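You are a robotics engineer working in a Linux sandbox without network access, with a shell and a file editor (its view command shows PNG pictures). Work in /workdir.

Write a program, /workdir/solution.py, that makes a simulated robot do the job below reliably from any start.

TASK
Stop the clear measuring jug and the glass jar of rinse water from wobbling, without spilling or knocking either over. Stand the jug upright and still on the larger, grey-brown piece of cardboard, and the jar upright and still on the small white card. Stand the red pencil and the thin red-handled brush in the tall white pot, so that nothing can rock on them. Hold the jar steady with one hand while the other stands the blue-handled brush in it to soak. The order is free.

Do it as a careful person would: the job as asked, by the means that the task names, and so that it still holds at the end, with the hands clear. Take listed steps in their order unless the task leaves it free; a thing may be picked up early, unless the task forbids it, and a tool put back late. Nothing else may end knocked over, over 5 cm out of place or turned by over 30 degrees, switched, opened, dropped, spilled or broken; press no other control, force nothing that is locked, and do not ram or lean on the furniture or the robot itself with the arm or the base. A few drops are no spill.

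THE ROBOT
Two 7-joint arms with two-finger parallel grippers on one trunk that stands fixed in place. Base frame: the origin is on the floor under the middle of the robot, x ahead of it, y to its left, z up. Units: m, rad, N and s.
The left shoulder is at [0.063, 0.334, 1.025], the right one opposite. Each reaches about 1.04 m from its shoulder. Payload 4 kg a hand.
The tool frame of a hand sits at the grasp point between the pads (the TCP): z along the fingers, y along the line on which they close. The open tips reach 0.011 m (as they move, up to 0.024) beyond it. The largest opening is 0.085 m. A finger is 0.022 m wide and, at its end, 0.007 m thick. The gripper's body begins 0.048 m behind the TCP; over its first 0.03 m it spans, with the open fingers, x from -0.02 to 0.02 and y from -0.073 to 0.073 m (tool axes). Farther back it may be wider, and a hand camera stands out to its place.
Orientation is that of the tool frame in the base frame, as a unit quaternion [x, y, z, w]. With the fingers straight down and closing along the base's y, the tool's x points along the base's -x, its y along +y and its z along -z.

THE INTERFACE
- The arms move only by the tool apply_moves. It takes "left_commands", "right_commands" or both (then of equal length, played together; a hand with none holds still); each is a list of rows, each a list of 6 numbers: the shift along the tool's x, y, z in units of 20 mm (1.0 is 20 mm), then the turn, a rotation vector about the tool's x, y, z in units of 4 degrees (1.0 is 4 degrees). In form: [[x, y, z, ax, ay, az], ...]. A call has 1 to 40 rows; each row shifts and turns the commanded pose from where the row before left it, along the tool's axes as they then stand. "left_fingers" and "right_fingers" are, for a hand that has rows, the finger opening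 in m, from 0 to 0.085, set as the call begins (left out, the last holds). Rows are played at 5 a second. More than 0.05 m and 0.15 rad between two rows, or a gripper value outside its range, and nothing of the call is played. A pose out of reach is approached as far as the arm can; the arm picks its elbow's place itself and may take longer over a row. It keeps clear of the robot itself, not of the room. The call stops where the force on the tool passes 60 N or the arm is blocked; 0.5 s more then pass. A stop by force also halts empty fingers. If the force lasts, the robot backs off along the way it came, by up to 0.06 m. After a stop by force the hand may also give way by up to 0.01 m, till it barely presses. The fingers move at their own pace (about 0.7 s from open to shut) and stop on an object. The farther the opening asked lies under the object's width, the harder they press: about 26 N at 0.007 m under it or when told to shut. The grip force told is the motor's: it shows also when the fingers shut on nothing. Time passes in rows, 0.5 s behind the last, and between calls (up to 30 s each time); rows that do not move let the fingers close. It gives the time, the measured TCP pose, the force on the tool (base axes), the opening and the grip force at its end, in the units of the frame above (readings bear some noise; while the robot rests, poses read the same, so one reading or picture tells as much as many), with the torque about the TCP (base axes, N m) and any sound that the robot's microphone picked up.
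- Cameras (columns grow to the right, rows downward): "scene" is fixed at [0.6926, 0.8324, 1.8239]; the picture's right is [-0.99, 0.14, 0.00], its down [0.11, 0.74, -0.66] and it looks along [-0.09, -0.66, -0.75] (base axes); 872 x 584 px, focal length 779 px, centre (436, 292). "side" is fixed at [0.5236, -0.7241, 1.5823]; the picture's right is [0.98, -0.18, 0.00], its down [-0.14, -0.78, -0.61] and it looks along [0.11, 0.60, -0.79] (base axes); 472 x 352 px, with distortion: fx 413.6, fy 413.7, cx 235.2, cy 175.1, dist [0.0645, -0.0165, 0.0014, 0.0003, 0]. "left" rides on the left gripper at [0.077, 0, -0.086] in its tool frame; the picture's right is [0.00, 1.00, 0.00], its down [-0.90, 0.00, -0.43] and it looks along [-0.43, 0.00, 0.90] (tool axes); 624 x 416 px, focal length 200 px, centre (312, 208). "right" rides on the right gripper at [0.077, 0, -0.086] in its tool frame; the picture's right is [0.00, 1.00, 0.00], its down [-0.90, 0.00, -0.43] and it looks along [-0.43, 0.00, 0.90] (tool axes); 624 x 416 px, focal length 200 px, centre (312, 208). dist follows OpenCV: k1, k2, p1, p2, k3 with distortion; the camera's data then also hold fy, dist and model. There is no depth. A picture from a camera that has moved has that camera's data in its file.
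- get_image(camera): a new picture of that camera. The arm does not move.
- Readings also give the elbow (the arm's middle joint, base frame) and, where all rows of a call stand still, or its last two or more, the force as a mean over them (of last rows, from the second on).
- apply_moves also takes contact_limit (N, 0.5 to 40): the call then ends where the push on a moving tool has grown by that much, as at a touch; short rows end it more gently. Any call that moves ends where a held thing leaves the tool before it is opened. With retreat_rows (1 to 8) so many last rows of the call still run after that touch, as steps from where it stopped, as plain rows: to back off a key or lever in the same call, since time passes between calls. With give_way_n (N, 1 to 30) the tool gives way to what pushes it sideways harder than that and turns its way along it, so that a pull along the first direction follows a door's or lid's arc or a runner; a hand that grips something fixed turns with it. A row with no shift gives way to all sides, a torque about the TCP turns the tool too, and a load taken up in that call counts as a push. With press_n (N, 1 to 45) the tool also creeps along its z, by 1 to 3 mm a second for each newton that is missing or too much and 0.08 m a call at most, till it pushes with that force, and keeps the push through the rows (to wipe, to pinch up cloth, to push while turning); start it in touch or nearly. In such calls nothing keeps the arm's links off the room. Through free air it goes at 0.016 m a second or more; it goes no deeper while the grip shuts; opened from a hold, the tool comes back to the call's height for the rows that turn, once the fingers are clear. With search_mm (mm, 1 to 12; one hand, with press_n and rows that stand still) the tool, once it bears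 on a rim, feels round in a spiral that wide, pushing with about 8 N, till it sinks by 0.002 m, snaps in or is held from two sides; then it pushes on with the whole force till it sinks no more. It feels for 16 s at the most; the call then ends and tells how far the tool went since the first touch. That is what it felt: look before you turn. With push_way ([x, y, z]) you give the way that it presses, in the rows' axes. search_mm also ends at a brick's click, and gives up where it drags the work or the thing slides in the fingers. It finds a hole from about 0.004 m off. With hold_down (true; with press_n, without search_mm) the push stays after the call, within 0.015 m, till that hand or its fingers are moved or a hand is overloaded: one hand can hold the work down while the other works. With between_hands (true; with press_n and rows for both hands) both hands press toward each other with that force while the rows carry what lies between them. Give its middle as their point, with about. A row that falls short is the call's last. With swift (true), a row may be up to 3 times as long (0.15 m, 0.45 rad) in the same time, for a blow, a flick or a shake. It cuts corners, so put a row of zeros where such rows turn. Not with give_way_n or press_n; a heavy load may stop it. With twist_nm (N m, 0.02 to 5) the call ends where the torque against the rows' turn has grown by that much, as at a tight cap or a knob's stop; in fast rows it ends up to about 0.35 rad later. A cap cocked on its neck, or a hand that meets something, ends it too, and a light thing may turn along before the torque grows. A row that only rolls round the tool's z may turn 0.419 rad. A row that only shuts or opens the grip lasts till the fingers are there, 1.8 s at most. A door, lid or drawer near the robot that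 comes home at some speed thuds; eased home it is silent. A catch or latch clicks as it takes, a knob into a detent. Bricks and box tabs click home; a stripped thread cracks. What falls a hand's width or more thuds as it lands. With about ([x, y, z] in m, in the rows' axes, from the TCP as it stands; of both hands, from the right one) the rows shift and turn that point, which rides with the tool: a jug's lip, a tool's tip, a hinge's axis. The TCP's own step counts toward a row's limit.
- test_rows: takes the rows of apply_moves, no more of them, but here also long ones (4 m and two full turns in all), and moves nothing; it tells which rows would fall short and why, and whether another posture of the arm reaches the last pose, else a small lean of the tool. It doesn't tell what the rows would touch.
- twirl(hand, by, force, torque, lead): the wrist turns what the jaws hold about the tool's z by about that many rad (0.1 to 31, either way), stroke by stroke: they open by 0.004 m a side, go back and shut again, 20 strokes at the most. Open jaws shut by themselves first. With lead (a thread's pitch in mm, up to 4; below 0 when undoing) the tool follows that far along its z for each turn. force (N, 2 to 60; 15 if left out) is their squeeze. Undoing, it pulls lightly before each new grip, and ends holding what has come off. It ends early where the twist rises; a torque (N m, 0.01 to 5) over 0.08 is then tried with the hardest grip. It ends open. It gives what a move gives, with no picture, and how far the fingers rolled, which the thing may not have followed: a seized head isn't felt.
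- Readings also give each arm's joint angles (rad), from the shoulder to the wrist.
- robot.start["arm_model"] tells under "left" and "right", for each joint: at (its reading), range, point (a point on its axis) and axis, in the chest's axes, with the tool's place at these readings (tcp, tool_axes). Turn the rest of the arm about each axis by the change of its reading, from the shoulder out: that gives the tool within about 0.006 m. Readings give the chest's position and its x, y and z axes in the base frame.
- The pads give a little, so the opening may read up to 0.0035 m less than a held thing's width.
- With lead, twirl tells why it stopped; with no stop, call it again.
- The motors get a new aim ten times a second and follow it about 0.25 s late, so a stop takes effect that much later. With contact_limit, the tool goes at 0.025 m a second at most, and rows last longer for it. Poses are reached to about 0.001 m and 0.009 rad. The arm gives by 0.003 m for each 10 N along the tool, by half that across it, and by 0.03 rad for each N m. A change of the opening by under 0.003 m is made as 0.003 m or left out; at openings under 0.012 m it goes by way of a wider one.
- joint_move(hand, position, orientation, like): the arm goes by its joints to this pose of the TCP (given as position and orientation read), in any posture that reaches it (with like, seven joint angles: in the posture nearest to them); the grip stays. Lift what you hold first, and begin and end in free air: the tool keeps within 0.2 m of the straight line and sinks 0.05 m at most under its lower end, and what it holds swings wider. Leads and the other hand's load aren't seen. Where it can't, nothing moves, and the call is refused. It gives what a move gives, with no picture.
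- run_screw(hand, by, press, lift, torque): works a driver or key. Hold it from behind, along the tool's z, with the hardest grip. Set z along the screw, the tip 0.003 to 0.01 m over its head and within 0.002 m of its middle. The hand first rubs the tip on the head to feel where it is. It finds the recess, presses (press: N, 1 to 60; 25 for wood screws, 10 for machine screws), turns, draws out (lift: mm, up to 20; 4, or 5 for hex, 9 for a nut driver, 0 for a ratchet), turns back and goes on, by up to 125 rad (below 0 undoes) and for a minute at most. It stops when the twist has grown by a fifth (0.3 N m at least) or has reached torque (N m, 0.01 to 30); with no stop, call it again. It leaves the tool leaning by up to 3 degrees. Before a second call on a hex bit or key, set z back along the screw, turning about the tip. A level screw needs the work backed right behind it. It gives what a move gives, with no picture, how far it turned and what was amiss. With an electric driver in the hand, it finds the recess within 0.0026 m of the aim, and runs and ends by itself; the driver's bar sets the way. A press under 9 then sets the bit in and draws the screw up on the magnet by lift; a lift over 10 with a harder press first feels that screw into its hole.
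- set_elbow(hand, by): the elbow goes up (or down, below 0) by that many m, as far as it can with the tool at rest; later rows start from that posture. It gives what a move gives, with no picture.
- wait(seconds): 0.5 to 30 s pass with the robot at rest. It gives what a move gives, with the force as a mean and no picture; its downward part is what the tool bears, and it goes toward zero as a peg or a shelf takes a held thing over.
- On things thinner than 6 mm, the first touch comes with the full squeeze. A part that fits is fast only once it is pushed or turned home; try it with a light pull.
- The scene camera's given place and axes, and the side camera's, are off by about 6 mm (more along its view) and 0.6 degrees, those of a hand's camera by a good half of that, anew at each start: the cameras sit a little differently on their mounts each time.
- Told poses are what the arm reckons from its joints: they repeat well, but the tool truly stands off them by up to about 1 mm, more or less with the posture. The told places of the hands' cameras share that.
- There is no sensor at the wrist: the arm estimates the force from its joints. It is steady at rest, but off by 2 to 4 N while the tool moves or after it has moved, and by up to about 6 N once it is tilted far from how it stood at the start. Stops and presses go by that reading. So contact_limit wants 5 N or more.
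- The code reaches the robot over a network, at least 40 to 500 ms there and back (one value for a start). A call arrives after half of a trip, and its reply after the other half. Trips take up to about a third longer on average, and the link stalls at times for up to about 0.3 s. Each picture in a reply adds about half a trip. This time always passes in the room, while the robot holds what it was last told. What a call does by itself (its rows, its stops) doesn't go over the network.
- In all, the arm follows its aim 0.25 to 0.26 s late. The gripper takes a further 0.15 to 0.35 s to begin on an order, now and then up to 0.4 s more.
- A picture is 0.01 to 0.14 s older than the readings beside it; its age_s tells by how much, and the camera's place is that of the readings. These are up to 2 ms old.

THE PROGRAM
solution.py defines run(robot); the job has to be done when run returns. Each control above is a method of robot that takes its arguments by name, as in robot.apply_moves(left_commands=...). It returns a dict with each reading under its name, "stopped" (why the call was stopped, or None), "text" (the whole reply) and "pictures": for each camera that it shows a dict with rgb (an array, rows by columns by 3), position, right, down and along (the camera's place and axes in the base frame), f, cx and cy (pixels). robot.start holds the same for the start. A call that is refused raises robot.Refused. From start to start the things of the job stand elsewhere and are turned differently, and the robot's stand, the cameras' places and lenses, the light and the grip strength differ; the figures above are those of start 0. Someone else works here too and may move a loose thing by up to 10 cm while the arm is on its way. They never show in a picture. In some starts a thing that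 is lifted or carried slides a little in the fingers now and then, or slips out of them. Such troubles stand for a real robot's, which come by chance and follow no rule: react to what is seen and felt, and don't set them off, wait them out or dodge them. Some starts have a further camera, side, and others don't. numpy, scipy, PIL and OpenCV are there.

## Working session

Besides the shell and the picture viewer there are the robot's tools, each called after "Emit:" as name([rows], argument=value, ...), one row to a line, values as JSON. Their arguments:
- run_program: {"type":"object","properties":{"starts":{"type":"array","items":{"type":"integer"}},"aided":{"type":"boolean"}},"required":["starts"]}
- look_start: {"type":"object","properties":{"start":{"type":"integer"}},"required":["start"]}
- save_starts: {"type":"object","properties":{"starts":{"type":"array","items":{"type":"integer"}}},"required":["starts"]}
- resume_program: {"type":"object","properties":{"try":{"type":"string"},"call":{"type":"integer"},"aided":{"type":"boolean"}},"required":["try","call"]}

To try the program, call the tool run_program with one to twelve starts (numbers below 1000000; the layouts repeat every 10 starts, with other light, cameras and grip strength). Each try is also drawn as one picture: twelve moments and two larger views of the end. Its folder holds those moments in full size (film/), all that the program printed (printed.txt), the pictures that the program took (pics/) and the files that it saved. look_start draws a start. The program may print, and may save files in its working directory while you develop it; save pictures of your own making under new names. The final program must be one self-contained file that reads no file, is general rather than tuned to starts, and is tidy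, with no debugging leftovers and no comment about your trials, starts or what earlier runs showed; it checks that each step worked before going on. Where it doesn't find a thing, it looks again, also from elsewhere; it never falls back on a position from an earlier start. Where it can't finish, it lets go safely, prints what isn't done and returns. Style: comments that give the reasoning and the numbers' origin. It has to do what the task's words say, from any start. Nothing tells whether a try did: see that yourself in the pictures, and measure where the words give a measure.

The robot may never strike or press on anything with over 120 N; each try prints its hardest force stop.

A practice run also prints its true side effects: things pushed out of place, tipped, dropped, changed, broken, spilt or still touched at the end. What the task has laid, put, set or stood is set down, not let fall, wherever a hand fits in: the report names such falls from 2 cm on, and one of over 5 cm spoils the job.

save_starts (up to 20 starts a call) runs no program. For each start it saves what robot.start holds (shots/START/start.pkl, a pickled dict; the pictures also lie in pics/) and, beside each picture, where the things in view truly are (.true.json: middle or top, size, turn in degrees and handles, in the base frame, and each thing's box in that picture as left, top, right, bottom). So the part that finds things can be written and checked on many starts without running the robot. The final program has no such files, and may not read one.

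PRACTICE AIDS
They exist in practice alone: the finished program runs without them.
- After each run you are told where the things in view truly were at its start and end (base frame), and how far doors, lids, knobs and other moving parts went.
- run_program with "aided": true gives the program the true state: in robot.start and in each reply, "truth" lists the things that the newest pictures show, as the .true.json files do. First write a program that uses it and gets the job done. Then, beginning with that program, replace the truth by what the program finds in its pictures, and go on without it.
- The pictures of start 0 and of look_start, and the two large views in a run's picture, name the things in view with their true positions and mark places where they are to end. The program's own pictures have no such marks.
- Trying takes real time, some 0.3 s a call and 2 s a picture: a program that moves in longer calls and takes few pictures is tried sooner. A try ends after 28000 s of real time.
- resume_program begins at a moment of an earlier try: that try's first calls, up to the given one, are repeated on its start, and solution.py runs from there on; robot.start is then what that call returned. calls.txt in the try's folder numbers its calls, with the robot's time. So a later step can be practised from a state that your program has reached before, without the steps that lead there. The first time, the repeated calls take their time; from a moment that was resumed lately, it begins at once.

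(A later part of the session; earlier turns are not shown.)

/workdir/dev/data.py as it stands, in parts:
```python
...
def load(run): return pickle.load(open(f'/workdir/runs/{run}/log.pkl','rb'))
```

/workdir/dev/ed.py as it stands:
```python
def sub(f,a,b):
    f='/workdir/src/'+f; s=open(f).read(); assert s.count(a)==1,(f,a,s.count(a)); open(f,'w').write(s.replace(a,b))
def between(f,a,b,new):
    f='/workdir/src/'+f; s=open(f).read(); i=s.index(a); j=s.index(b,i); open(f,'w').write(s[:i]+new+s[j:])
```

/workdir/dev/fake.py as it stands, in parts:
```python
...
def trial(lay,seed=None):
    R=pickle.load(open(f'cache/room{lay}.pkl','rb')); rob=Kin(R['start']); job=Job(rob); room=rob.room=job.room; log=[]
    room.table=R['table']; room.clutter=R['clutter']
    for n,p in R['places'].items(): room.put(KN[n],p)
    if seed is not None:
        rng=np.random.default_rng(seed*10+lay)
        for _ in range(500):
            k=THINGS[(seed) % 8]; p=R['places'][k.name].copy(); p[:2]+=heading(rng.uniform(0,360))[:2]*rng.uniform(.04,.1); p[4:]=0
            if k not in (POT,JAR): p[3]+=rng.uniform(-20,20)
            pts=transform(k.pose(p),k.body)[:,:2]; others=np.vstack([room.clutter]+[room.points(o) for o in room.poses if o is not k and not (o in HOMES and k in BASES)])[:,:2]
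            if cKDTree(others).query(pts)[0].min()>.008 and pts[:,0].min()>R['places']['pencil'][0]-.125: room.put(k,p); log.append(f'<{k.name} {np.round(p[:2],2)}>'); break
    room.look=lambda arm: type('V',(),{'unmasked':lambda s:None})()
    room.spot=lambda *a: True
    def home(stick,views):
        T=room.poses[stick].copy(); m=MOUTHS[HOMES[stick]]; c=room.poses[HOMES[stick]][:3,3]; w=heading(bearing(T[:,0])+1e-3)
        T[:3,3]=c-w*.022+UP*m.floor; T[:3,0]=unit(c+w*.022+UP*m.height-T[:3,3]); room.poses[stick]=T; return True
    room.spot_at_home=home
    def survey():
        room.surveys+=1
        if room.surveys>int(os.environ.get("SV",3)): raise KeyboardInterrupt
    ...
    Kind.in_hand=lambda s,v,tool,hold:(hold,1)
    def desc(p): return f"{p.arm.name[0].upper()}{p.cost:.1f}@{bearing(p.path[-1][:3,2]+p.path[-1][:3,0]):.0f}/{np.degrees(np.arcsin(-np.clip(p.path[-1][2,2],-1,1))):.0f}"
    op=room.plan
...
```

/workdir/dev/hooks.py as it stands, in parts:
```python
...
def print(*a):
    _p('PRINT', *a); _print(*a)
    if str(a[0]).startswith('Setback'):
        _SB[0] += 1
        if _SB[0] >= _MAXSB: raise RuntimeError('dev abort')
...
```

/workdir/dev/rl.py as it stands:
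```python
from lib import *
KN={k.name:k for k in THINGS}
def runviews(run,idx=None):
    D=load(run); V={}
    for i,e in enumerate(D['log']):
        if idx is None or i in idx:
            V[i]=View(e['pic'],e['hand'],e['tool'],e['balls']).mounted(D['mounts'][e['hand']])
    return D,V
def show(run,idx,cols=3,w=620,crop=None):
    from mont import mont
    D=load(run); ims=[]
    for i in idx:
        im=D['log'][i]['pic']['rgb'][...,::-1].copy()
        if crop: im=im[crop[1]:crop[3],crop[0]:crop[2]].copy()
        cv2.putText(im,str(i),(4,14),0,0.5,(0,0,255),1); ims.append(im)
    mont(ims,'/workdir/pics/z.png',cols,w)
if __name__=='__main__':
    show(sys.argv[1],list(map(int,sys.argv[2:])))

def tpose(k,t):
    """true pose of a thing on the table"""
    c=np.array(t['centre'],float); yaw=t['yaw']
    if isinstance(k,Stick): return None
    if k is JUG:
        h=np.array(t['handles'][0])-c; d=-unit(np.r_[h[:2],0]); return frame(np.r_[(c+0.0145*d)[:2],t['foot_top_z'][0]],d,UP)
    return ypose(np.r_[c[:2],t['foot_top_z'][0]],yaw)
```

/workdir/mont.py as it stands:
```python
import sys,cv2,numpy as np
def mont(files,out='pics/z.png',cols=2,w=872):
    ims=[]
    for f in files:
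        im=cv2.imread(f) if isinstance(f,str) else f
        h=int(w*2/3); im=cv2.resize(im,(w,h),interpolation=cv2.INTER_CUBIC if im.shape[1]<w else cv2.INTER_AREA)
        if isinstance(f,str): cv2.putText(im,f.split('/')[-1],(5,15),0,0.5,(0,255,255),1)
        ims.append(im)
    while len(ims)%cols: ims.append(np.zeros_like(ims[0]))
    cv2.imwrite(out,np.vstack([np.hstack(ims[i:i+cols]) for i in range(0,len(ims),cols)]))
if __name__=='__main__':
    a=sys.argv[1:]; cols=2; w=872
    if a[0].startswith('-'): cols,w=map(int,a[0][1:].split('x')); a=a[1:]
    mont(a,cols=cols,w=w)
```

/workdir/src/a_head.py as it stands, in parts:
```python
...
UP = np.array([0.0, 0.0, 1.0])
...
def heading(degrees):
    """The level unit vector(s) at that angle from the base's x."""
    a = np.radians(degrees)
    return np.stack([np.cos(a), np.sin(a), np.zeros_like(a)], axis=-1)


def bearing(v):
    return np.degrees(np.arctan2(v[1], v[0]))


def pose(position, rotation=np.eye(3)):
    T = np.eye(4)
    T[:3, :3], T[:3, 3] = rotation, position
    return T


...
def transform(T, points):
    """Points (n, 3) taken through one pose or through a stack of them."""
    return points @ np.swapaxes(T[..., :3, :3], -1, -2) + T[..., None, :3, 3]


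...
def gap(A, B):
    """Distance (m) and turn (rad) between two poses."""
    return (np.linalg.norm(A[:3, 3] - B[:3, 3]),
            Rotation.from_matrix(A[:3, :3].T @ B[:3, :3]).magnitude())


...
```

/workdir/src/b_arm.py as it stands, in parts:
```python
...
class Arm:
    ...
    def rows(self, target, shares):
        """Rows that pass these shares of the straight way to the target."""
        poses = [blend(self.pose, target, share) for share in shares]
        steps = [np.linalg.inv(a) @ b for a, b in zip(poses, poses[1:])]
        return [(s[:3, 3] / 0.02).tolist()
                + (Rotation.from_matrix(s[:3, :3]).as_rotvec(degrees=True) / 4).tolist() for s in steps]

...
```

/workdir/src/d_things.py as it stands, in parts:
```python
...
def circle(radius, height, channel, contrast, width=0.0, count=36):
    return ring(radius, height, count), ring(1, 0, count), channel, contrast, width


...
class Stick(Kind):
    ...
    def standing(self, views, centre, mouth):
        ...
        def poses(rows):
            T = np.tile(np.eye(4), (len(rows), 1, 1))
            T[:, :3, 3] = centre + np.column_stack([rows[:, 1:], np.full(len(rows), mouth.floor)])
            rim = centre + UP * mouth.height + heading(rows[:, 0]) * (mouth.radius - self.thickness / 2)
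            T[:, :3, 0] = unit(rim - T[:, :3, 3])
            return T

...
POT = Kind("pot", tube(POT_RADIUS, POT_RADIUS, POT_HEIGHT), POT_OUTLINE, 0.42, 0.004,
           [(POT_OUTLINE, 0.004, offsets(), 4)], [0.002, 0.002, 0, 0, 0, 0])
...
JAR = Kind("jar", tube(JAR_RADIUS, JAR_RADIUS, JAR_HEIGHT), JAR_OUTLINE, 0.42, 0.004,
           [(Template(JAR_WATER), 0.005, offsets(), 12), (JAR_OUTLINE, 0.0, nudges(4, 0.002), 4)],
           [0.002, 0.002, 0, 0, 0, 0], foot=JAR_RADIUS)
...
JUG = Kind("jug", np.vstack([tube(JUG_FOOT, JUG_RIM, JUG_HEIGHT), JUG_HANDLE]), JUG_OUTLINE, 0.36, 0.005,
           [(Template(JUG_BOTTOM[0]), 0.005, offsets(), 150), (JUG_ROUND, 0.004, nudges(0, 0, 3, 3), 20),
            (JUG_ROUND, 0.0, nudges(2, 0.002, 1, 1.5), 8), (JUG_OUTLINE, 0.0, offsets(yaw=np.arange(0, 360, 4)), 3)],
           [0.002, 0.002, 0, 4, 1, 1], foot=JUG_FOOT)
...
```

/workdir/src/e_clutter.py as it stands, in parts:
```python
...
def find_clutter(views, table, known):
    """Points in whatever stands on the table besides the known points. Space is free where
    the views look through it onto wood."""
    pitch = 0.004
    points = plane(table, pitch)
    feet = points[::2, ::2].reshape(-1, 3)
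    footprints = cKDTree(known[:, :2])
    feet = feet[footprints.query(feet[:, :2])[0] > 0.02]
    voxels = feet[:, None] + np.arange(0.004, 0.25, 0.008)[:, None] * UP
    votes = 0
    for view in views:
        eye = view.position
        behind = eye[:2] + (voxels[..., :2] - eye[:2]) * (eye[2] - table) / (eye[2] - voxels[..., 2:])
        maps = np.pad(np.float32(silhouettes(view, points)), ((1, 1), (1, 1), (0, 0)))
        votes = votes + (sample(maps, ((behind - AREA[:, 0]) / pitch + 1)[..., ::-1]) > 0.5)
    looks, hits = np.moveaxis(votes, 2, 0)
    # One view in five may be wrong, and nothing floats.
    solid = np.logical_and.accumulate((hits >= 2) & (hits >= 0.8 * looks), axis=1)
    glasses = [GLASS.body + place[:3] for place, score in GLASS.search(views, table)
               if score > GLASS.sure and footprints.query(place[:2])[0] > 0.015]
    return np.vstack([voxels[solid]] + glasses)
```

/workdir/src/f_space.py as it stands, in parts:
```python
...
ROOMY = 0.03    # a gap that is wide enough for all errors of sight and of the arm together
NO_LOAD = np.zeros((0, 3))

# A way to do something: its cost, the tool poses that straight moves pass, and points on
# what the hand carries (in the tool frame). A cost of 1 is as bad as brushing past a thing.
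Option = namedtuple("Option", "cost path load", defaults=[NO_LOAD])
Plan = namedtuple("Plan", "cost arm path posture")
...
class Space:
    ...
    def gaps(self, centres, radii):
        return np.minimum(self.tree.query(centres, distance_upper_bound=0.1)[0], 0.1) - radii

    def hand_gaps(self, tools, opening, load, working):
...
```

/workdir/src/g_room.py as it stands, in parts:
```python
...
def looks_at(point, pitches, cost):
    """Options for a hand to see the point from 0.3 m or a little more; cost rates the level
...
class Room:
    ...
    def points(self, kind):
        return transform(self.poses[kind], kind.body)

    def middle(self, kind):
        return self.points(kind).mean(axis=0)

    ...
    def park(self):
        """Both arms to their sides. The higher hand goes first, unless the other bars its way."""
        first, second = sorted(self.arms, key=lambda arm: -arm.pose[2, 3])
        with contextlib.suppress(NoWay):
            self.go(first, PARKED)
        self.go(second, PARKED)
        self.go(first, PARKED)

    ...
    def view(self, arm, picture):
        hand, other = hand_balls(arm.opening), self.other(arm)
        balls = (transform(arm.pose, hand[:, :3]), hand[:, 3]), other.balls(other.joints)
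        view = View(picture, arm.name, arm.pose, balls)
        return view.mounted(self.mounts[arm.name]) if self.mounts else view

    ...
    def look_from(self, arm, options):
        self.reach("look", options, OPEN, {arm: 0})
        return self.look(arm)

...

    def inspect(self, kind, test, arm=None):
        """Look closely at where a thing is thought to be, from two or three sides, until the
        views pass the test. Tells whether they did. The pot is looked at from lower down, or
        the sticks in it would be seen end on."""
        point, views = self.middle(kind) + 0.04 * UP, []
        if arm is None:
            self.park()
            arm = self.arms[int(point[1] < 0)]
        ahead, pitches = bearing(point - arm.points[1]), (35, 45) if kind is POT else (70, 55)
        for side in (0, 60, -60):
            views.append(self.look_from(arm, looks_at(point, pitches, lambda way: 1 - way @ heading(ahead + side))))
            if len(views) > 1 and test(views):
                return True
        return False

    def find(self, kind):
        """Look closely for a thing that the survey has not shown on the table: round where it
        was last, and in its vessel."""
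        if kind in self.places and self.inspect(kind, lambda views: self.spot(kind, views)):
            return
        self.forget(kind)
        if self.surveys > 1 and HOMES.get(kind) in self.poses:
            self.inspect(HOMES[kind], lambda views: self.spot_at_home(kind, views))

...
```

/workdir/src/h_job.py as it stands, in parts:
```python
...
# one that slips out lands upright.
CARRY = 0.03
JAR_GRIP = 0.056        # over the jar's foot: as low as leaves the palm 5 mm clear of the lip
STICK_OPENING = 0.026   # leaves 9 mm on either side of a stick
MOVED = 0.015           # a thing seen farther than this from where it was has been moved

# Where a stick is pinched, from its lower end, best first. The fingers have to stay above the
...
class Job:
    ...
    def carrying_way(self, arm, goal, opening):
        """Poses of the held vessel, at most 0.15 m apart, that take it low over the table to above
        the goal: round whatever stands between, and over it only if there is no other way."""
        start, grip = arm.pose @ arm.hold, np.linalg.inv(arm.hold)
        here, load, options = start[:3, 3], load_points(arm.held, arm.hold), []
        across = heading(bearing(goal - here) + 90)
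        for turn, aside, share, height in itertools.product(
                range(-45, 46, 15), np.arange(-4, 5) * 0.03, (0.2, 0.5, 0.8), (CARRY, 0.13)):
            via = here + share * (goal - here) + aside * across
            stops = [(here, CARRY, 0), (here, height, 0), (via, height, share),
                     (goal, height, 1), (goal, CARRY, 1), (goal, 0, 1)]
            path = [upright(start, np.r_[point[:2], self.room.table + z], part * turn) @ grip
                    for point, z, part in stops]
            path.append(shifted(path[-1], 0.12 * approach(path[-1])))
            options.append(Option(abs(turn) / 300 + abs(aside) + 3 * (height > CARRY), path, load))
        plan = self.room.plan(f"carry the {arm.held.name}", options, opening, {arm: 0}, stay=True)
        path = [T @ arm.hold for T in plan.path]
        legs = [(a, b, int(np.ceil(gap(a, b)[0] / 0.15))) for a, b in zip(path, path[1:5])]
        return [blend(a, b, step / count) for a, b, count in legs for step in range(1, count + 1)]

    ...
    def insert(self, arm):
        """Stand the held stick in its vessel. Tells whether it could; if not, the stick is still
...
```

View /workdir/runs/014_start101/film.png

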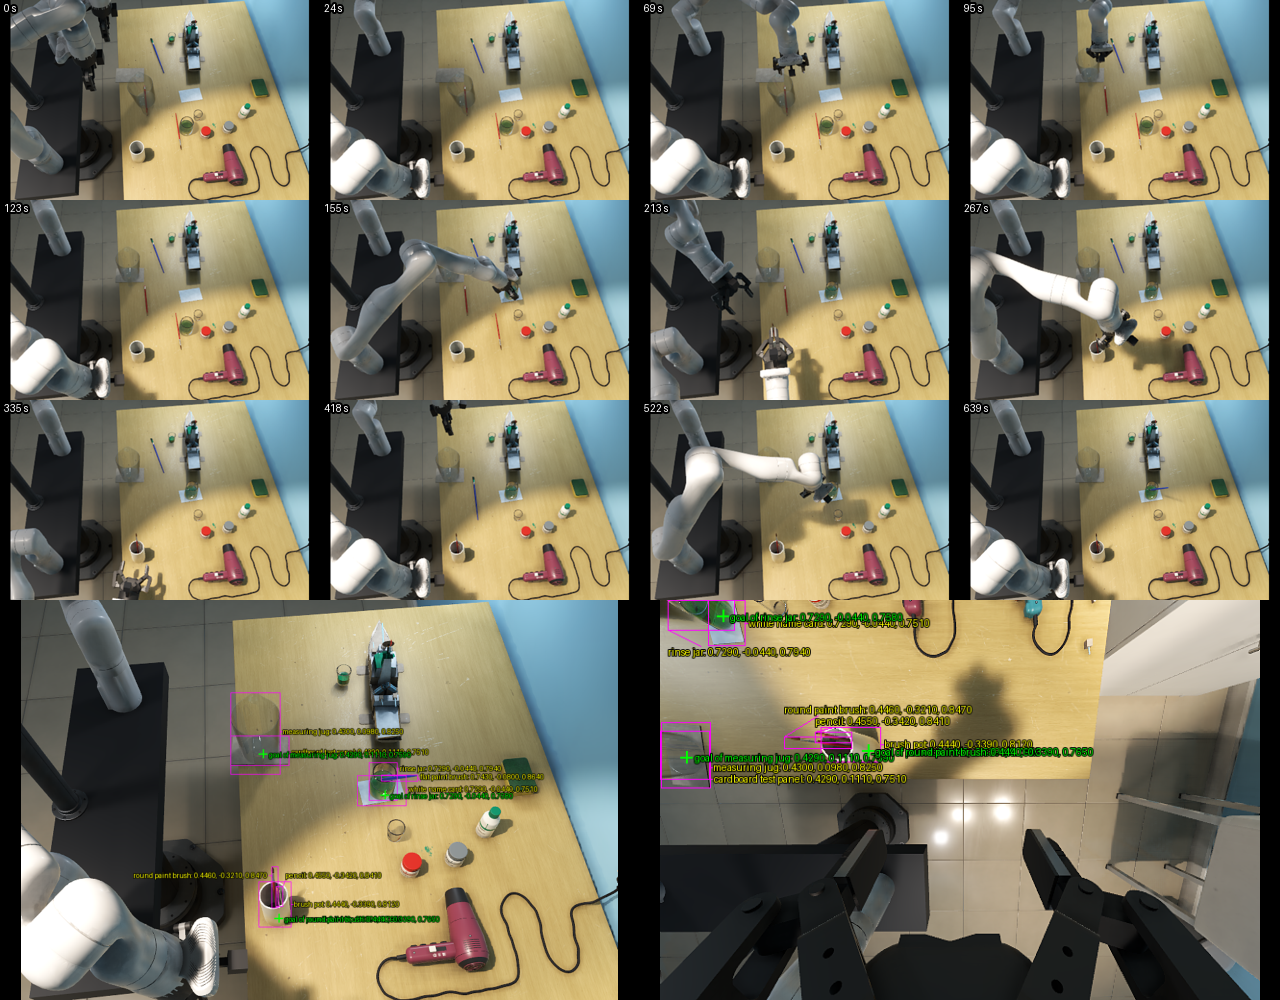

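```bash
cd /workdir; python3 - <<'E'
import sys; sys.path.insert(0,'dev')
from ed import sub, between
between('g_room.py','    def inspect(self, kind, test, arm=None):','    def find(self, kind):','''    def inspect(self, kind, test, arm=None):
        """Look closely at where a thing is thought to be, from two to four sides, until the
        views pass the test. Tells whether they did. The pot is looked at from lower down, or
        the sticks in it would be seen end on."""
        point, views = self.middle(kind) + 0.04 * UP, []
        if arm is None:
            self.park()
            arm = self.arms[int(point[1] < 0)]
        ahead = heading(bearing(point - arm.points[1]) + 30 * (self.surveys % 3 - 1))

        def cost(way):
            """Looking away from the shoulder is easiest. But one stick can hide another, so
            each look should differ by 60 degrees from those before."""
            earlier = [heading(bearing(point - view.position)) for view in views]
            return (1 - way @ ahead) / 2 + sum(6 * max(0, way @ other - 0.5) for other in earlier)

        for _ in range(4):
            views.append(self.look_from(arm, looks_at(point, (35, 45) if kind is POT else (70, 55), cost)))
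            if len(views) > 1 and test(views):
                return True
        return False

''')
sub('d_things.py','''            T[:, :3, 3] = centre + np.column_stack([rows[:, 1:], np.full(len(rows), mouth.floor)])
''','''            feet = rows[:, 1:] / np.maximum(1, np.linalg.norm(rows[:, 1:], axis=1, keepdims=True) / mouth.radius)
            T[:, :3, 3] = centre + np.column_stack([feet, np.full(len(rows), mouth.floor)])
''')
sub('h_job.py','''        """Poses of the held vessel, at most 0.15 m apart, that take it low over the table to above
        the goal: round whatever stands between, and over it only if there is no other way."""
''','''        """Poses of the held vessel that take it low over the table to above the goal: round
        whatever stands between, and over it only if there is no other way."""
''')
sub('h_job.py','''        legs = [(a, b, int(np.ceil(gap(a, b)[0] / 0.15))) for a, b in zip(path, path[1:5])]
''','''        legs = [(a, b, int(np.ceil(gap(a, b)[0] / LEGS[arm.held]))) for a, b in zip(path, path[1:5])]
''')
sub('h_job.py','''CARRY = 0.03
''','''CARRY = 0.03
# How far they go between two looks. The jug can't reach the table without leaving the fingers,
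# which stops the arm; the jar can, and must not be dragged far enough to push a thing away.
LEGS = {JUG: 0.15, JAR: 0.04}
''')
E
cd dev; python3 - <<'E'
s=open('fake.py').read()
s=s.replace("room.look=lambda arm: type('V',(),{'unmasked':lambda s:None})()","room.look=lambda arm: type('V',(),{'unmasked':lambda s:None,'position':transform(arm.pose,np.array([[.077,0,-.086]]))[0]})()")
s=s.replace("    def desc(p):","""    if os.environ.get('ALLLOOKS'):
        oi=room.inspect
        def insp(kind,test,arm=None):
            c=room.middle(kind)
            def t(views):
                if len(views)==4: log.append(kind.name+':'+','.join(f'{bearing(c-v.position):.0f}' for v in views))
                return len(views)==4 and test(views)
            return oi(kind,t,arm)
        room.inspect=insp
    def desc(p):""")
open('fake.py','w').write(s)
E
(ALLLOOKS=1 python3 fake.py 0 1 2 3 4 > /tmp/a.txt 2>&1 & ALLLOOKS=1 python3 fake.py 5 6 7 8 9 > /tmp/b.txt 2>&1; wait); cat /tmp/a.txt /tmp/b.txt
```

```text
0 None OK 731s cpu15 jug:-30,30,-90,90 | jar:30,-30,75,-30 | pot:30,-60,75,-105 | pot:30,-60,75,-105 | jar:30,-30,75,-30 | jug:-30,30,-90,90 | pot:30,-60,75,-105 | jar:30,-30,75,-30
1 None OK 710s cpu25 jug:-30,-90,30,90 | jar:30,-30,90,30 | pot:60,-60,-105,105 | pot:60,-60,-105,105 | jar:30,-30,90,30 | jug:-30,-90,30,90 | pot:60,-60,-105,105 | jar:30,-30,90,30
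2 None OK 750s cpu20 jug:0,60,-60,-120 | jar:-30,15,-60,15 | pot:-60,45,-120,90 | pot:-60,45,-120,90 | take blue brush:L2.1@-90/90 | jar:-30,15,-60,15 | jug:0,60,-60,-120 | pot:-60,45,-120,90 | jar:-30,15,-60,15
3 None OK 710s cpu11 jug:-15,45,-75,105 | jar:-15,-45,15,-45 | pot:60,-45,105,-90 | pot:60,-45,105,-90 | jar:-15,-45,15,-45 | jug:-15,45,-75,105 | pot:60,-45,105,-90 | jar:-15,-45,15,-45
4 None OK 761s cpu17 jug:0,-60,60,120 | jar:15,60,-15,60 | pot:60,-60,120,-105 | pot:60,-60,120,-105 | jar:30,-15,60,-15 | jug:0,-60,60,120 | pot:60,-60,120,-105 | jar:30,-15,60,-15
5 None OK 743s cpu24 jug:-0,-60,60,-120 | jar:30,-30,90,-60 | pot:-90,60,-60,-120 | pot:-90,60,-60,-120 | jar:30,-30,90,-60 | jug:-15,45,-75,105 | pot:-90,60,-60,-120 | jar:30,-30,90,-60
6 None OK 685s cpu18 jug:-15,-75,45,-135 | jar:30,-30,75,-30 | pot:-30,30,-90,75 | pot:-30,30,-90,75 | jar:30,-30,75,-30 | jug:-15,-75,45,-135 | pot:-30,30,-90,75 | jar:30,-30,75,-30
7 None OK 755s cpu21 jug:-30,-90,30,-150 | jar:30,-30,75,-30 | pot:-45,45,-105,105 | pot:-45,45,-105,105 | jar:30,-30,75,-30 | jug:-30,-90,30,-150 | pot:-45,45,-105,105 | jar:30,-30,75,-30
8 None OK 755s cpu18 jug:-15,-75,45,-135 | jar:15,60,-30,60 | pot:-60,60,-120,105 | pot:-60,60,-120,105 | jar:30,-30,60,-30 | jug:-30,30,-90,90 | pot:-60,60,-120,105 | jar:30,-30,60,-30
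9 None OK 742s cpu22 jug:-15,-75,45,105 | jar:-30,15,-75,15 | take thin brush:R2.2@90/90 | pot:45,-30,105,-90 | pot:45,-30,105,-90 | jar:30,-30,75,-30 | jug:-15,-75,45,105 | pot:45,-30,105,-90 | jar:30,-30,75,-30
```

```bash
cd /workdir; python3 mont.py -3x600 runs/014_start10{0,2,3,5,8,9}/pics/000_scene.png
```

```text
(no output)
```

View /workdir/pics/z.png

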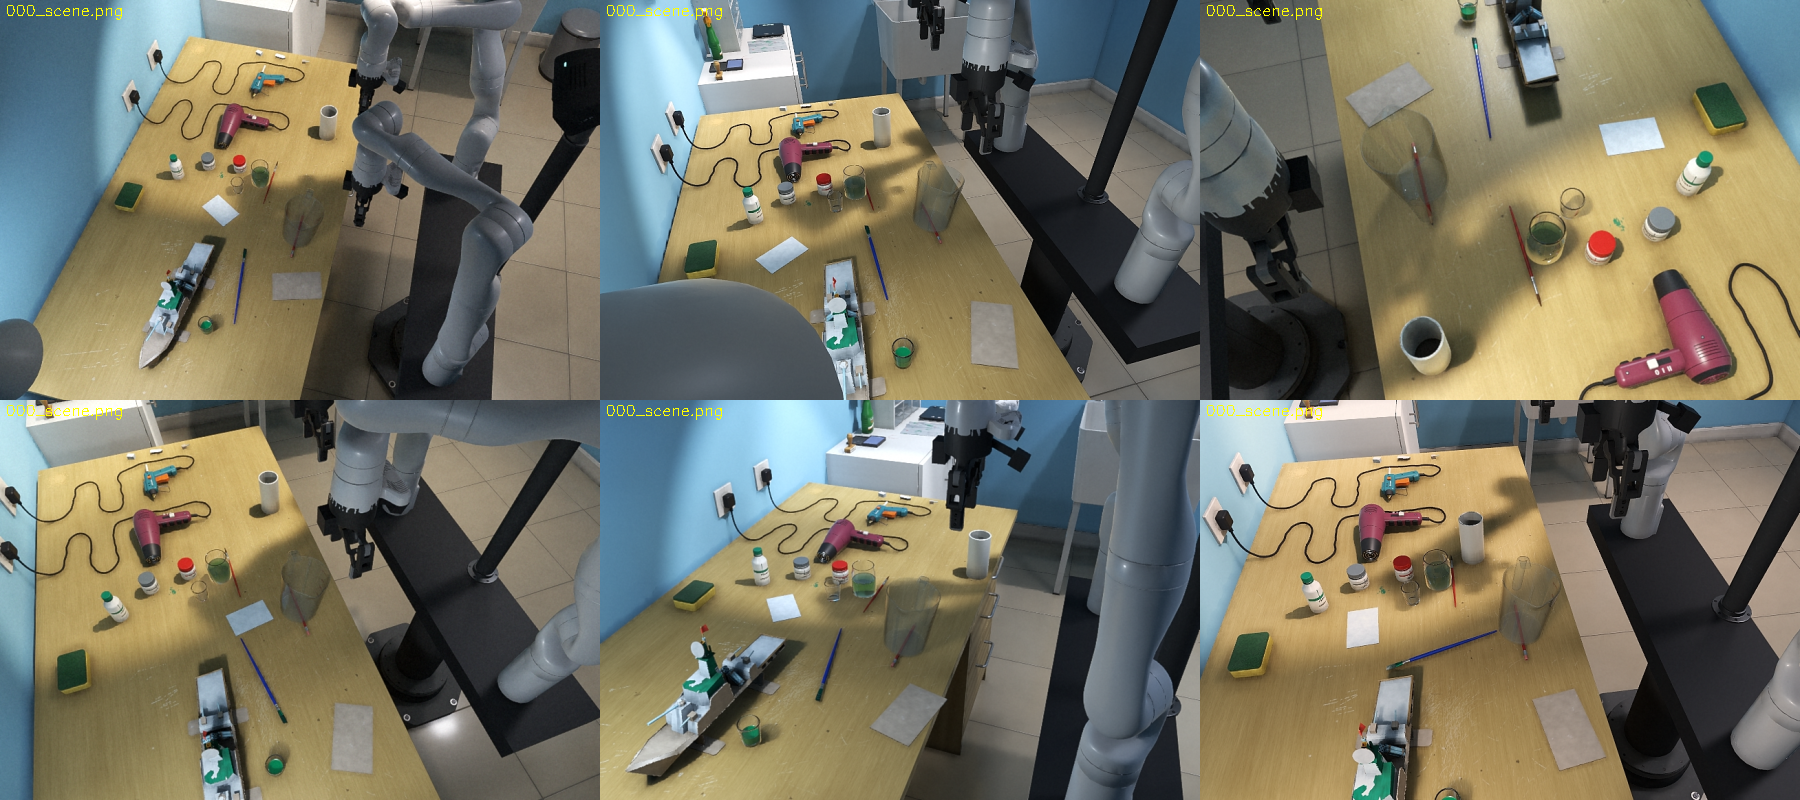

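```bash
cd /workdir; ls shots | head -30 | tr '\n' ' '; python3 - <<'E'
import json,glob
seen=set()
for f in sorted(glob.glob('shots/*/pics/*.true.json')):
    d=json.load(open(f)); L=d if isinstance(d,list) else d.get('things',d)
    for t in L:
        if 'lamp' in str(t.get('name')) and (f.split('/')[1],t['name']) not in seen:
            seen.add((f.split('/')[1],t['name'])); print(f.split('/')[1],{k:v for k,v in t.items() if k not in('box',)})
E
cat runs/014_start102/pics/000_scene.json; echo; cat runs/014_start100/pics/000_scene.json;  python3 mont.py -2x700 runs/014_start10{0,2}/pics/000_scene.png runs/014_start102/pics/01[3-7]_left.png
```

```text
0 1 10 11 12 13 14 15 16 17 18 19 2 3 4 5 6 7 8 9 {"position": [0.7418, 0.7895, 1.492], "right": [-0.9678, 0.2519, 0.0], "down": [0.1568, 0.6026, -0.7825], "along": [-0.1971, -0.7572, -0.6227], "f": 595.9, "cx": 436.0, "cy": 292.0, "age_s": 0.044}
{"position": [0.3358, 0.8804, 2.2866], "right": [-0.9707, -0.2405, 0.0], "down": [-0.2008, 0.8104, -0.5504], "along": [0.1324, -0.5343, -0.8349], "f": 802.3, "cx": 436.0, "cy": 292.0, "age_s": 0.125}
```

View /workdir/pics/z.png

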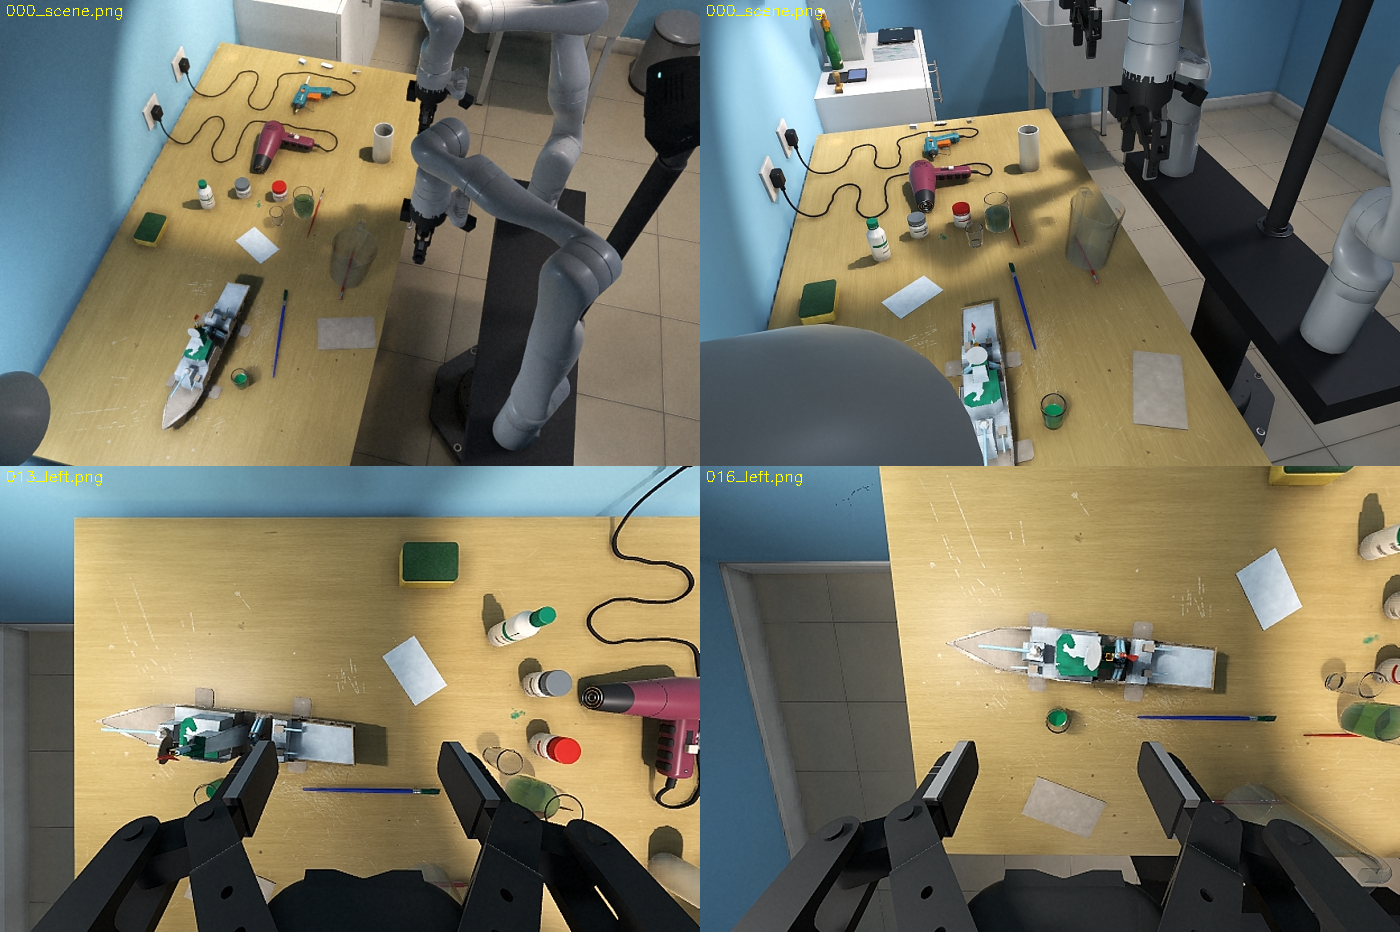

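```bash
cd /workdir; python3 - <<'E'
import sys; sys.path.insert(0,'dev')
from ed import sub, between
sub('f_space.py','''NO_LOAD = np.zeros((0, 3))
''','''NO_LOAD = np.zeros((0, 3))
# The hands' cameras don't see what hangs above them, such as the desk lamp's head, which the
# scene camera shows over a far corner. The arms keep out of all beyond this x, +-y and z.
OVERHEAD = np.array([0.72, 0.54, 1.18])
''')
sub('f_space.py','''        return np.minimum(self.tree.query(centres, distance_upper_bound=0.1)[0], 0.1) - radii
''','''        nearest = np.minimum(self.tree.query(centres, distance_upper_bound=0.1)[0], 0.1)
        return np.minimum(nearest, (OVERHEAD - np.abs(centres)).max(axis=-1)) - radii
''')
E
cd dev; (ALLLOOKS=1 python3 fake.py 0 1 2 3 4 > /tmp/a.txt 2>&1 & ALLLOOKS=1 python3 fake.py 5 6 7 8 9 > /tmp/b.txt 2>&1; wait); cut -c1-170 /tmp/a.txt /tmp/b.txt
```

```text
0 None OK 735s cpu17 jug:-30,30,-90,90 | jar:30,-30,75,-30 | pot:30,-60,75,-105 | pot:30,-60,75,-105 | jar:30,-30,75,-30 | jug:-30,30,-90,90 | pot:30,-60,75,-105 | jar:30
1 None OK 708s cpu26 jug:-30,-90,30,90 | jar:30,-30,90,30 | pot:60,-60,-105,105 | pot:60,-60,-105,105 | jar:30,-30,90,30 | jug:-30,-90,30,90 | pot:60,-60,-105,105 | jar:3
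2 None OK 750s cpu20 jug:0,60,-60,-120 | jar:-30,15,-60,15 | pot:-60,45,-120,90 | pot:-60,45,-120,90 | take blue brush:L2.1@-90/90 | jar:-30,15,-60,15 | jug:0,60,-60,-120
3 None OK 710s cpu12 jug:-15,45,-75,105 | jar:-15,-45,15,-45 | pot:60,-45,105,-90 | pot:60,-45,105,-90 | jar:-15,-45,15,-45 | jug:-15,45,-75,105 | pot:60,-45,105,-90 | ja
4 None OK 767s cpu18 jug:0,-60,60,120 | jar:15,60,-15,60 | pot:60,-60,120,-105 | pot:60,-60,120,-105 | jar:30,-15,60,-15 | jug:0,-60,60,120 | pot:60,-60,120,-105 | jar:30
5 None OK 743s cpu26 jug:-0,-60,60,-120 | jar:30,-30,90,-60 | pot:-90,60,-60,-120 | pot:-90,60,-60,-120 | jar:30,-30,90,-60 | jug:-15,45,-75,105 | pot:-90,60,-60,-120 | j
6 None OK 685s cpu19 jug:-15,-75,45,-135 | jar:30,-30,75,-30 | pot:-30,30,-90,75 | pot:-30,30,-90,75 | jar:30,-30,75,-30 | jug:-15,-75,45,-135 | pot:-30,30,-90,75 | jar:3
7 None OK 763s cpu21 jug:-30,-90,30,-150 | jar:30,-30,75,-30 | pot:-45,45,-105,105 | pot:-45,45,-105,105 | jar:30,-30,75,-30 | jug:-30,-90,30,-150 | pot:-45,45,-105,105 |
8 None OK 755s cpu20 jug:-15,-75,45,-135 | jar:15,60,-30,60 | pot:-60,60,-120,105 | pot:-60,60,-120,105 | jar:30,-30,60,-30 | jug:-30,30,-90,90 | pot:-60,60,-120,105 | ja
9 None OK 742s cpu21 jug:-15,-75,45,105 | jar:-30,15,-75,15 | take thin brush:R2.2@90/90 | pot:45,-30,105,-90 | pot:45,-30,105,-90 | jar:30,-30,75,-30 | jug:-15,-75,45,10
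```

```bash
cd /workdir/dev; (python3 fake.py -m "range(8,16)" 0 1 2 3 4 > /tmp/a.txt 2>&1 & python3 fake.py -m "range(8,16)" 5 6 7 8 9 > /tmp/b.txt 2>&1; wait); cat /tmp/a.txt /tmp/b.txt | grep -c " OK "; grep -h "FAIL\|!!\|Error" /tmp/a.txt /tmp/b.txt | cut -c1-400
```

```text
Still running in the background as job /tmp/bash_jobs.1000/cf717b4a694e (pid 6170).
```

```bash
cat /tmp/bash_jobs.1000/cf717b4a694e/stdout
```

```text
78
5 15 FAIL 351s cpu24 <pencil [0.41 0.04]> | !!Setback: there is no room to take the pencil. | !!Setback: there is no room to take the pencil. | !!Setback: there is no room to take the pencil.
9 15 FAIL 392s cpu21 <pencil [0.36 0.08]> | take thin brush:R2.2@90/90 | !!Setback: there is no room to take the pencil. | !!Setback: there is no room to take the pencil. | !!Setback: there is no room to take the pencil.
```

```bash
cd /workdir/dev; cat > t_cl.py <<'E'
from t_all import *
ims=[]
for lay in range(10):
    R=pickle.load(open(f'cache/room{lay}.pkl','rb')); C=R['clutter']; t=R['table']
    im=np.full((330,520,3),255,np.uint8)
    def px(p): return int((0.65-p[1])*400),int((1.1-p[0])*400)
    for p in C[np.argsort(C[:,2])]:
        h=p[2]-t
        if h>0.012: cv2.circle(im,px(p),2,tuple(int(v) for v in cv2.applyColorMap(np.uint8([[min(255,h*1000)]]),cv2.COLORMAP_JET)[0,0]),-1)
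    for n,p in R['places'].items():
        k=KN[n]
        for q in transform(k.pose(p),k.body): cv2.circle(im,px(q),1,(0,0,0),-1)
    cv2.putText(im,str(lay),(4,14),0,.5,(0,0,255),1); cv2.rectangle(im,(0,0),(519,329),(0,0,0))
    ims.append(im)
while len(ims)%3: ims.append(ims[0]*0)
cv2.imwrite('/workdir/pics/z.png',np.vstack([np.hstack(ims[i:i+3]) for i in range(0,12,3)]))
E
python3 t_cl.py; cat t_all.py | head -50; ls -la cache/room*
```

```text
# t_all.py kind...: search over all logged view sets
from rl import *
import re
def sets(run):
    """(views, area-limited?) of each search in the run"""
    out=[]
    for l in open(f'/workdir/runs/{run}/dev.txt'):
        m=re.match(r'\[(\d+)\] search (.*) \[(.*)\]',l)
        if m: out.append((m[2],tuple(map(int,m[3].split(',')))))
    return out
def centre(k,T): return transform(T,np.array([[k.length/2,0,0] if isinstance(k,Stick) else [-0.015,0,.0725] if k is JUG else [0,0,0]]))[0]
def judge(k,V,table,t,area=AREA):
    t0=time.process_time(); r=k.search(V,table,area); dt=time.process_time()-t0
    lying=t is not None and (t['tilt']<20 and t['foot_top_z'][0]<.757) and (not isinstance(k,Stick) or t['centre'][2]<.77)
    e=[(centre(k,k.pose(p))-t['centre'])[:2]*1000 if lying else np.array([999,999]) for p,s in r]
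    good=[(s,x,p) for (p,s),x in zip(r,e) if np.linalg.norm(x)<12]; bad=[(s,p) for (p,s),x in zip(r,e) if np.linalg.norm(x)>=12]
    g=f'{good[0][0]:.2f}({good[0][1][0]:.0f},{good[0][1][1]:.0f})' if good else ('MISS' if lying else '-')
    near=bad and lying and np.linalg.norm(centre(k,k.pose(bad[0][1]))[:2]-t['centre'][:2])<.12
    return f"{g}/{bad[0][0] if bad else 0:.2f}{'n' if near else ''}"
NM={'jug':'measuring jug','cardboard':'cardboard test panel','white card':'white name card','jar':'rinse jar','pot':'brush pot','pencil':'pencil','thin brush':'round paint brush','blue brush':'flat paint brush'}
if __name__=='__main__':
  runs=[a for a in sys.argv[1:] if a[0]=='0']; ks=[KN[a.replace('_',' ')] for a in sys.argv[1:] if a[0]!='0']
  for run in runs:
    if run=='006':
        res={k:[] for k in ks}
        for s in range(10):
            D,V,table,_=getviews(f'006_start{s}')
            for k in ks: res[k].append(judge(k,[V[i] for i in SURV],table,tr_of(D)[NM[k.name]]))
        for k in ks: print('006',k.name,*res[k])
        continue
    D=load(run)
    for k in ks:
        S=list(dict.fromkeys(v for n,v in sets(run) if n==k.name and max(v)<100)); out=[]
        for v in S:
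            V=[View(e['pic'],e['hand'],e['tool'],e['balls']).mounted(D['mounts'][e['hand']]) for e in (D['log'][i] for i in v)]
            t=D['log'][v[-1]]['truth'].get(k.name)
            area=AREA if len(v)>2 or t is None else np.array(t['centre'])[:2,None]+(-.2,.2)
            out.append(f'{v[0]}+{len(v)-1}:'+judge(k,V,D['table'],t,area))
        print(run,k.name,*out)
-rw-r--r-- 1 agent agent 222719 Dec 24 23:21 cache/room0.pkl
-rw-r--r-- 1 agent agent 618232 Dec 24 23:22 cache/room1.pkl
-rw-r--r-- 1 agent agent 367456 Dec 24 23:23 cache/room2.pkl
-rw-r--r-- 1 agent agent 242418 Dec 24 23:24 cache/room3.pkl
-rw-r--r-- 1 agent agent 598691 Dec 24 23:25 cache/room4.pkl
-rw-r--r-- 1 agent agent 579135 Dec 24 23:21 cache/room5.pkl
-rw-r--r-- 1 agent agent 256086 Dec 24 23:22 cache/room6.pkl
-rw-r--r-- 1 agent agent 372264 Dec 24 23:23 cache/room7.pkl
-rw-r--r-- 1 agent agent 647395 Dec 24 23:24 cache/room8.pkl
-rw-r--r-- 1 agent agent 408138 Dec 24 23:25 cache/room9.pkl
```

View /workdir/pics/z.png

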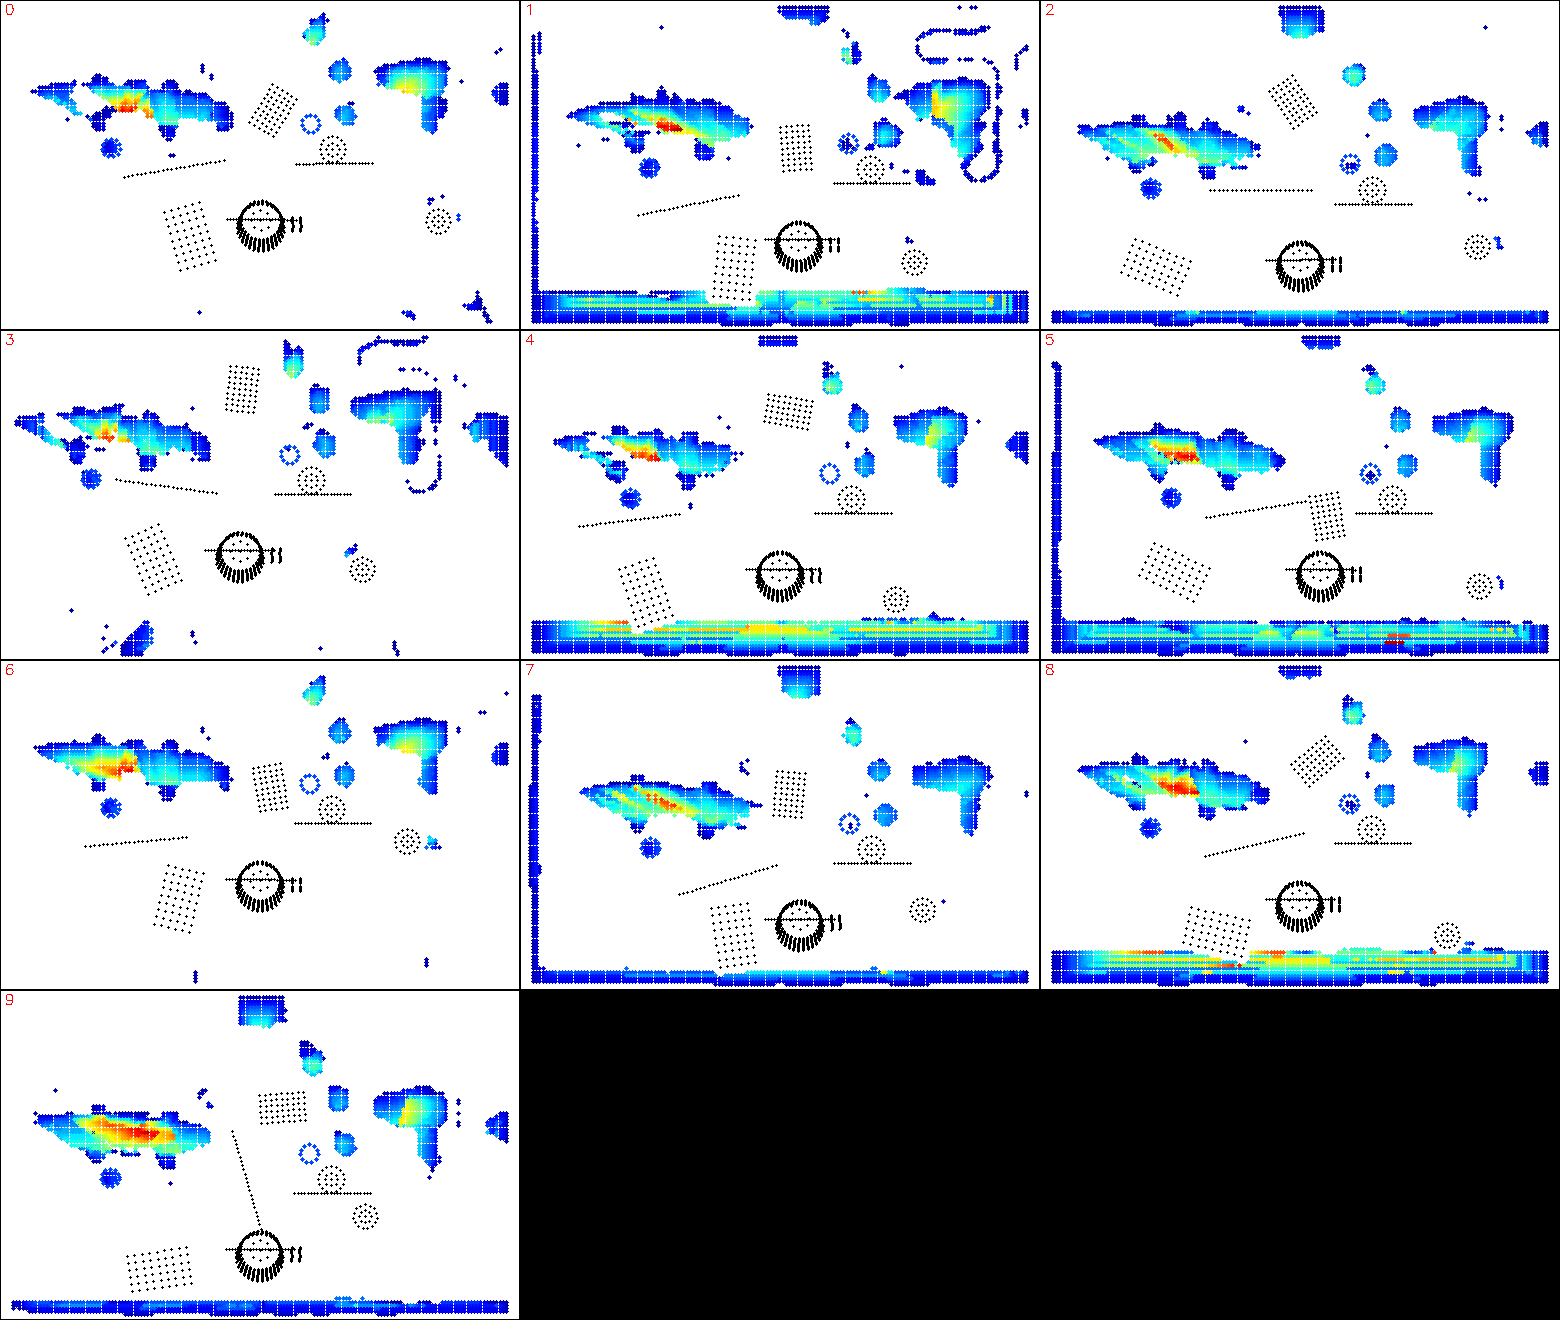

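```bash
cd /workdir; python3 - <<'E'
import sys; sys.path.insert(0,'dev')
from ed import sub, between
sub('e_clutter.py','''    glasses = [''','''    # What fills most of the table's width is the floor beyond its edge: no obstacle, so flat.
    row = np.unique(feet[:, 0], return_inverse=True)[1]
    off_table = ndimage.binary_dilation(np.bincount(row, solid[:, 0]) > 0.6 * np.bincount(row))
    solid[off_table[row], 1:] = False
    glasses = [''')
E
cd dev; grep -l "cache/room" *.py; cat > t_rooms.py <<'E'
from t_all import *
RUNS={0:'013_start30',1:'013_start31',2:'013_start32',3:'013_start33',4:'015_start104',5:'013_start35',6:'011_start26',7:'013_start37',8:'013_start38',9:'013_start39'}
for lay in map(int,sys.argv[1:]):
    D,V=runviews(RUNS[lay],range(10)); V=list(V.values()); e=D['log'][10]
    known=np.vstack([transform(T,KN[n].body) for n,T in e['poses'].items()])
    C=find_clutter(V,D['table'],known)
    pickle.dump(dict(start=D['start'],table=D['table'],clutter=C,places=e['places']),open(f'cache/room{lay}.pkl','wb')); print(lay,len(C),len(e['places']))
E
python3 t_rooms.py 0 1 2 3 4 & python3 t_rooms.py 5 6 7 8 9; wait; python3 t_cl.py
```

```text
fake.py
mkrooms.py
t_cl.py
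5 12894 8
6 8855 8
7 12071 8
8 10965 8
9 11788 8
0 11074 8
1 12771 8
2 11910 8
3 10129 8
4 11358 8
```

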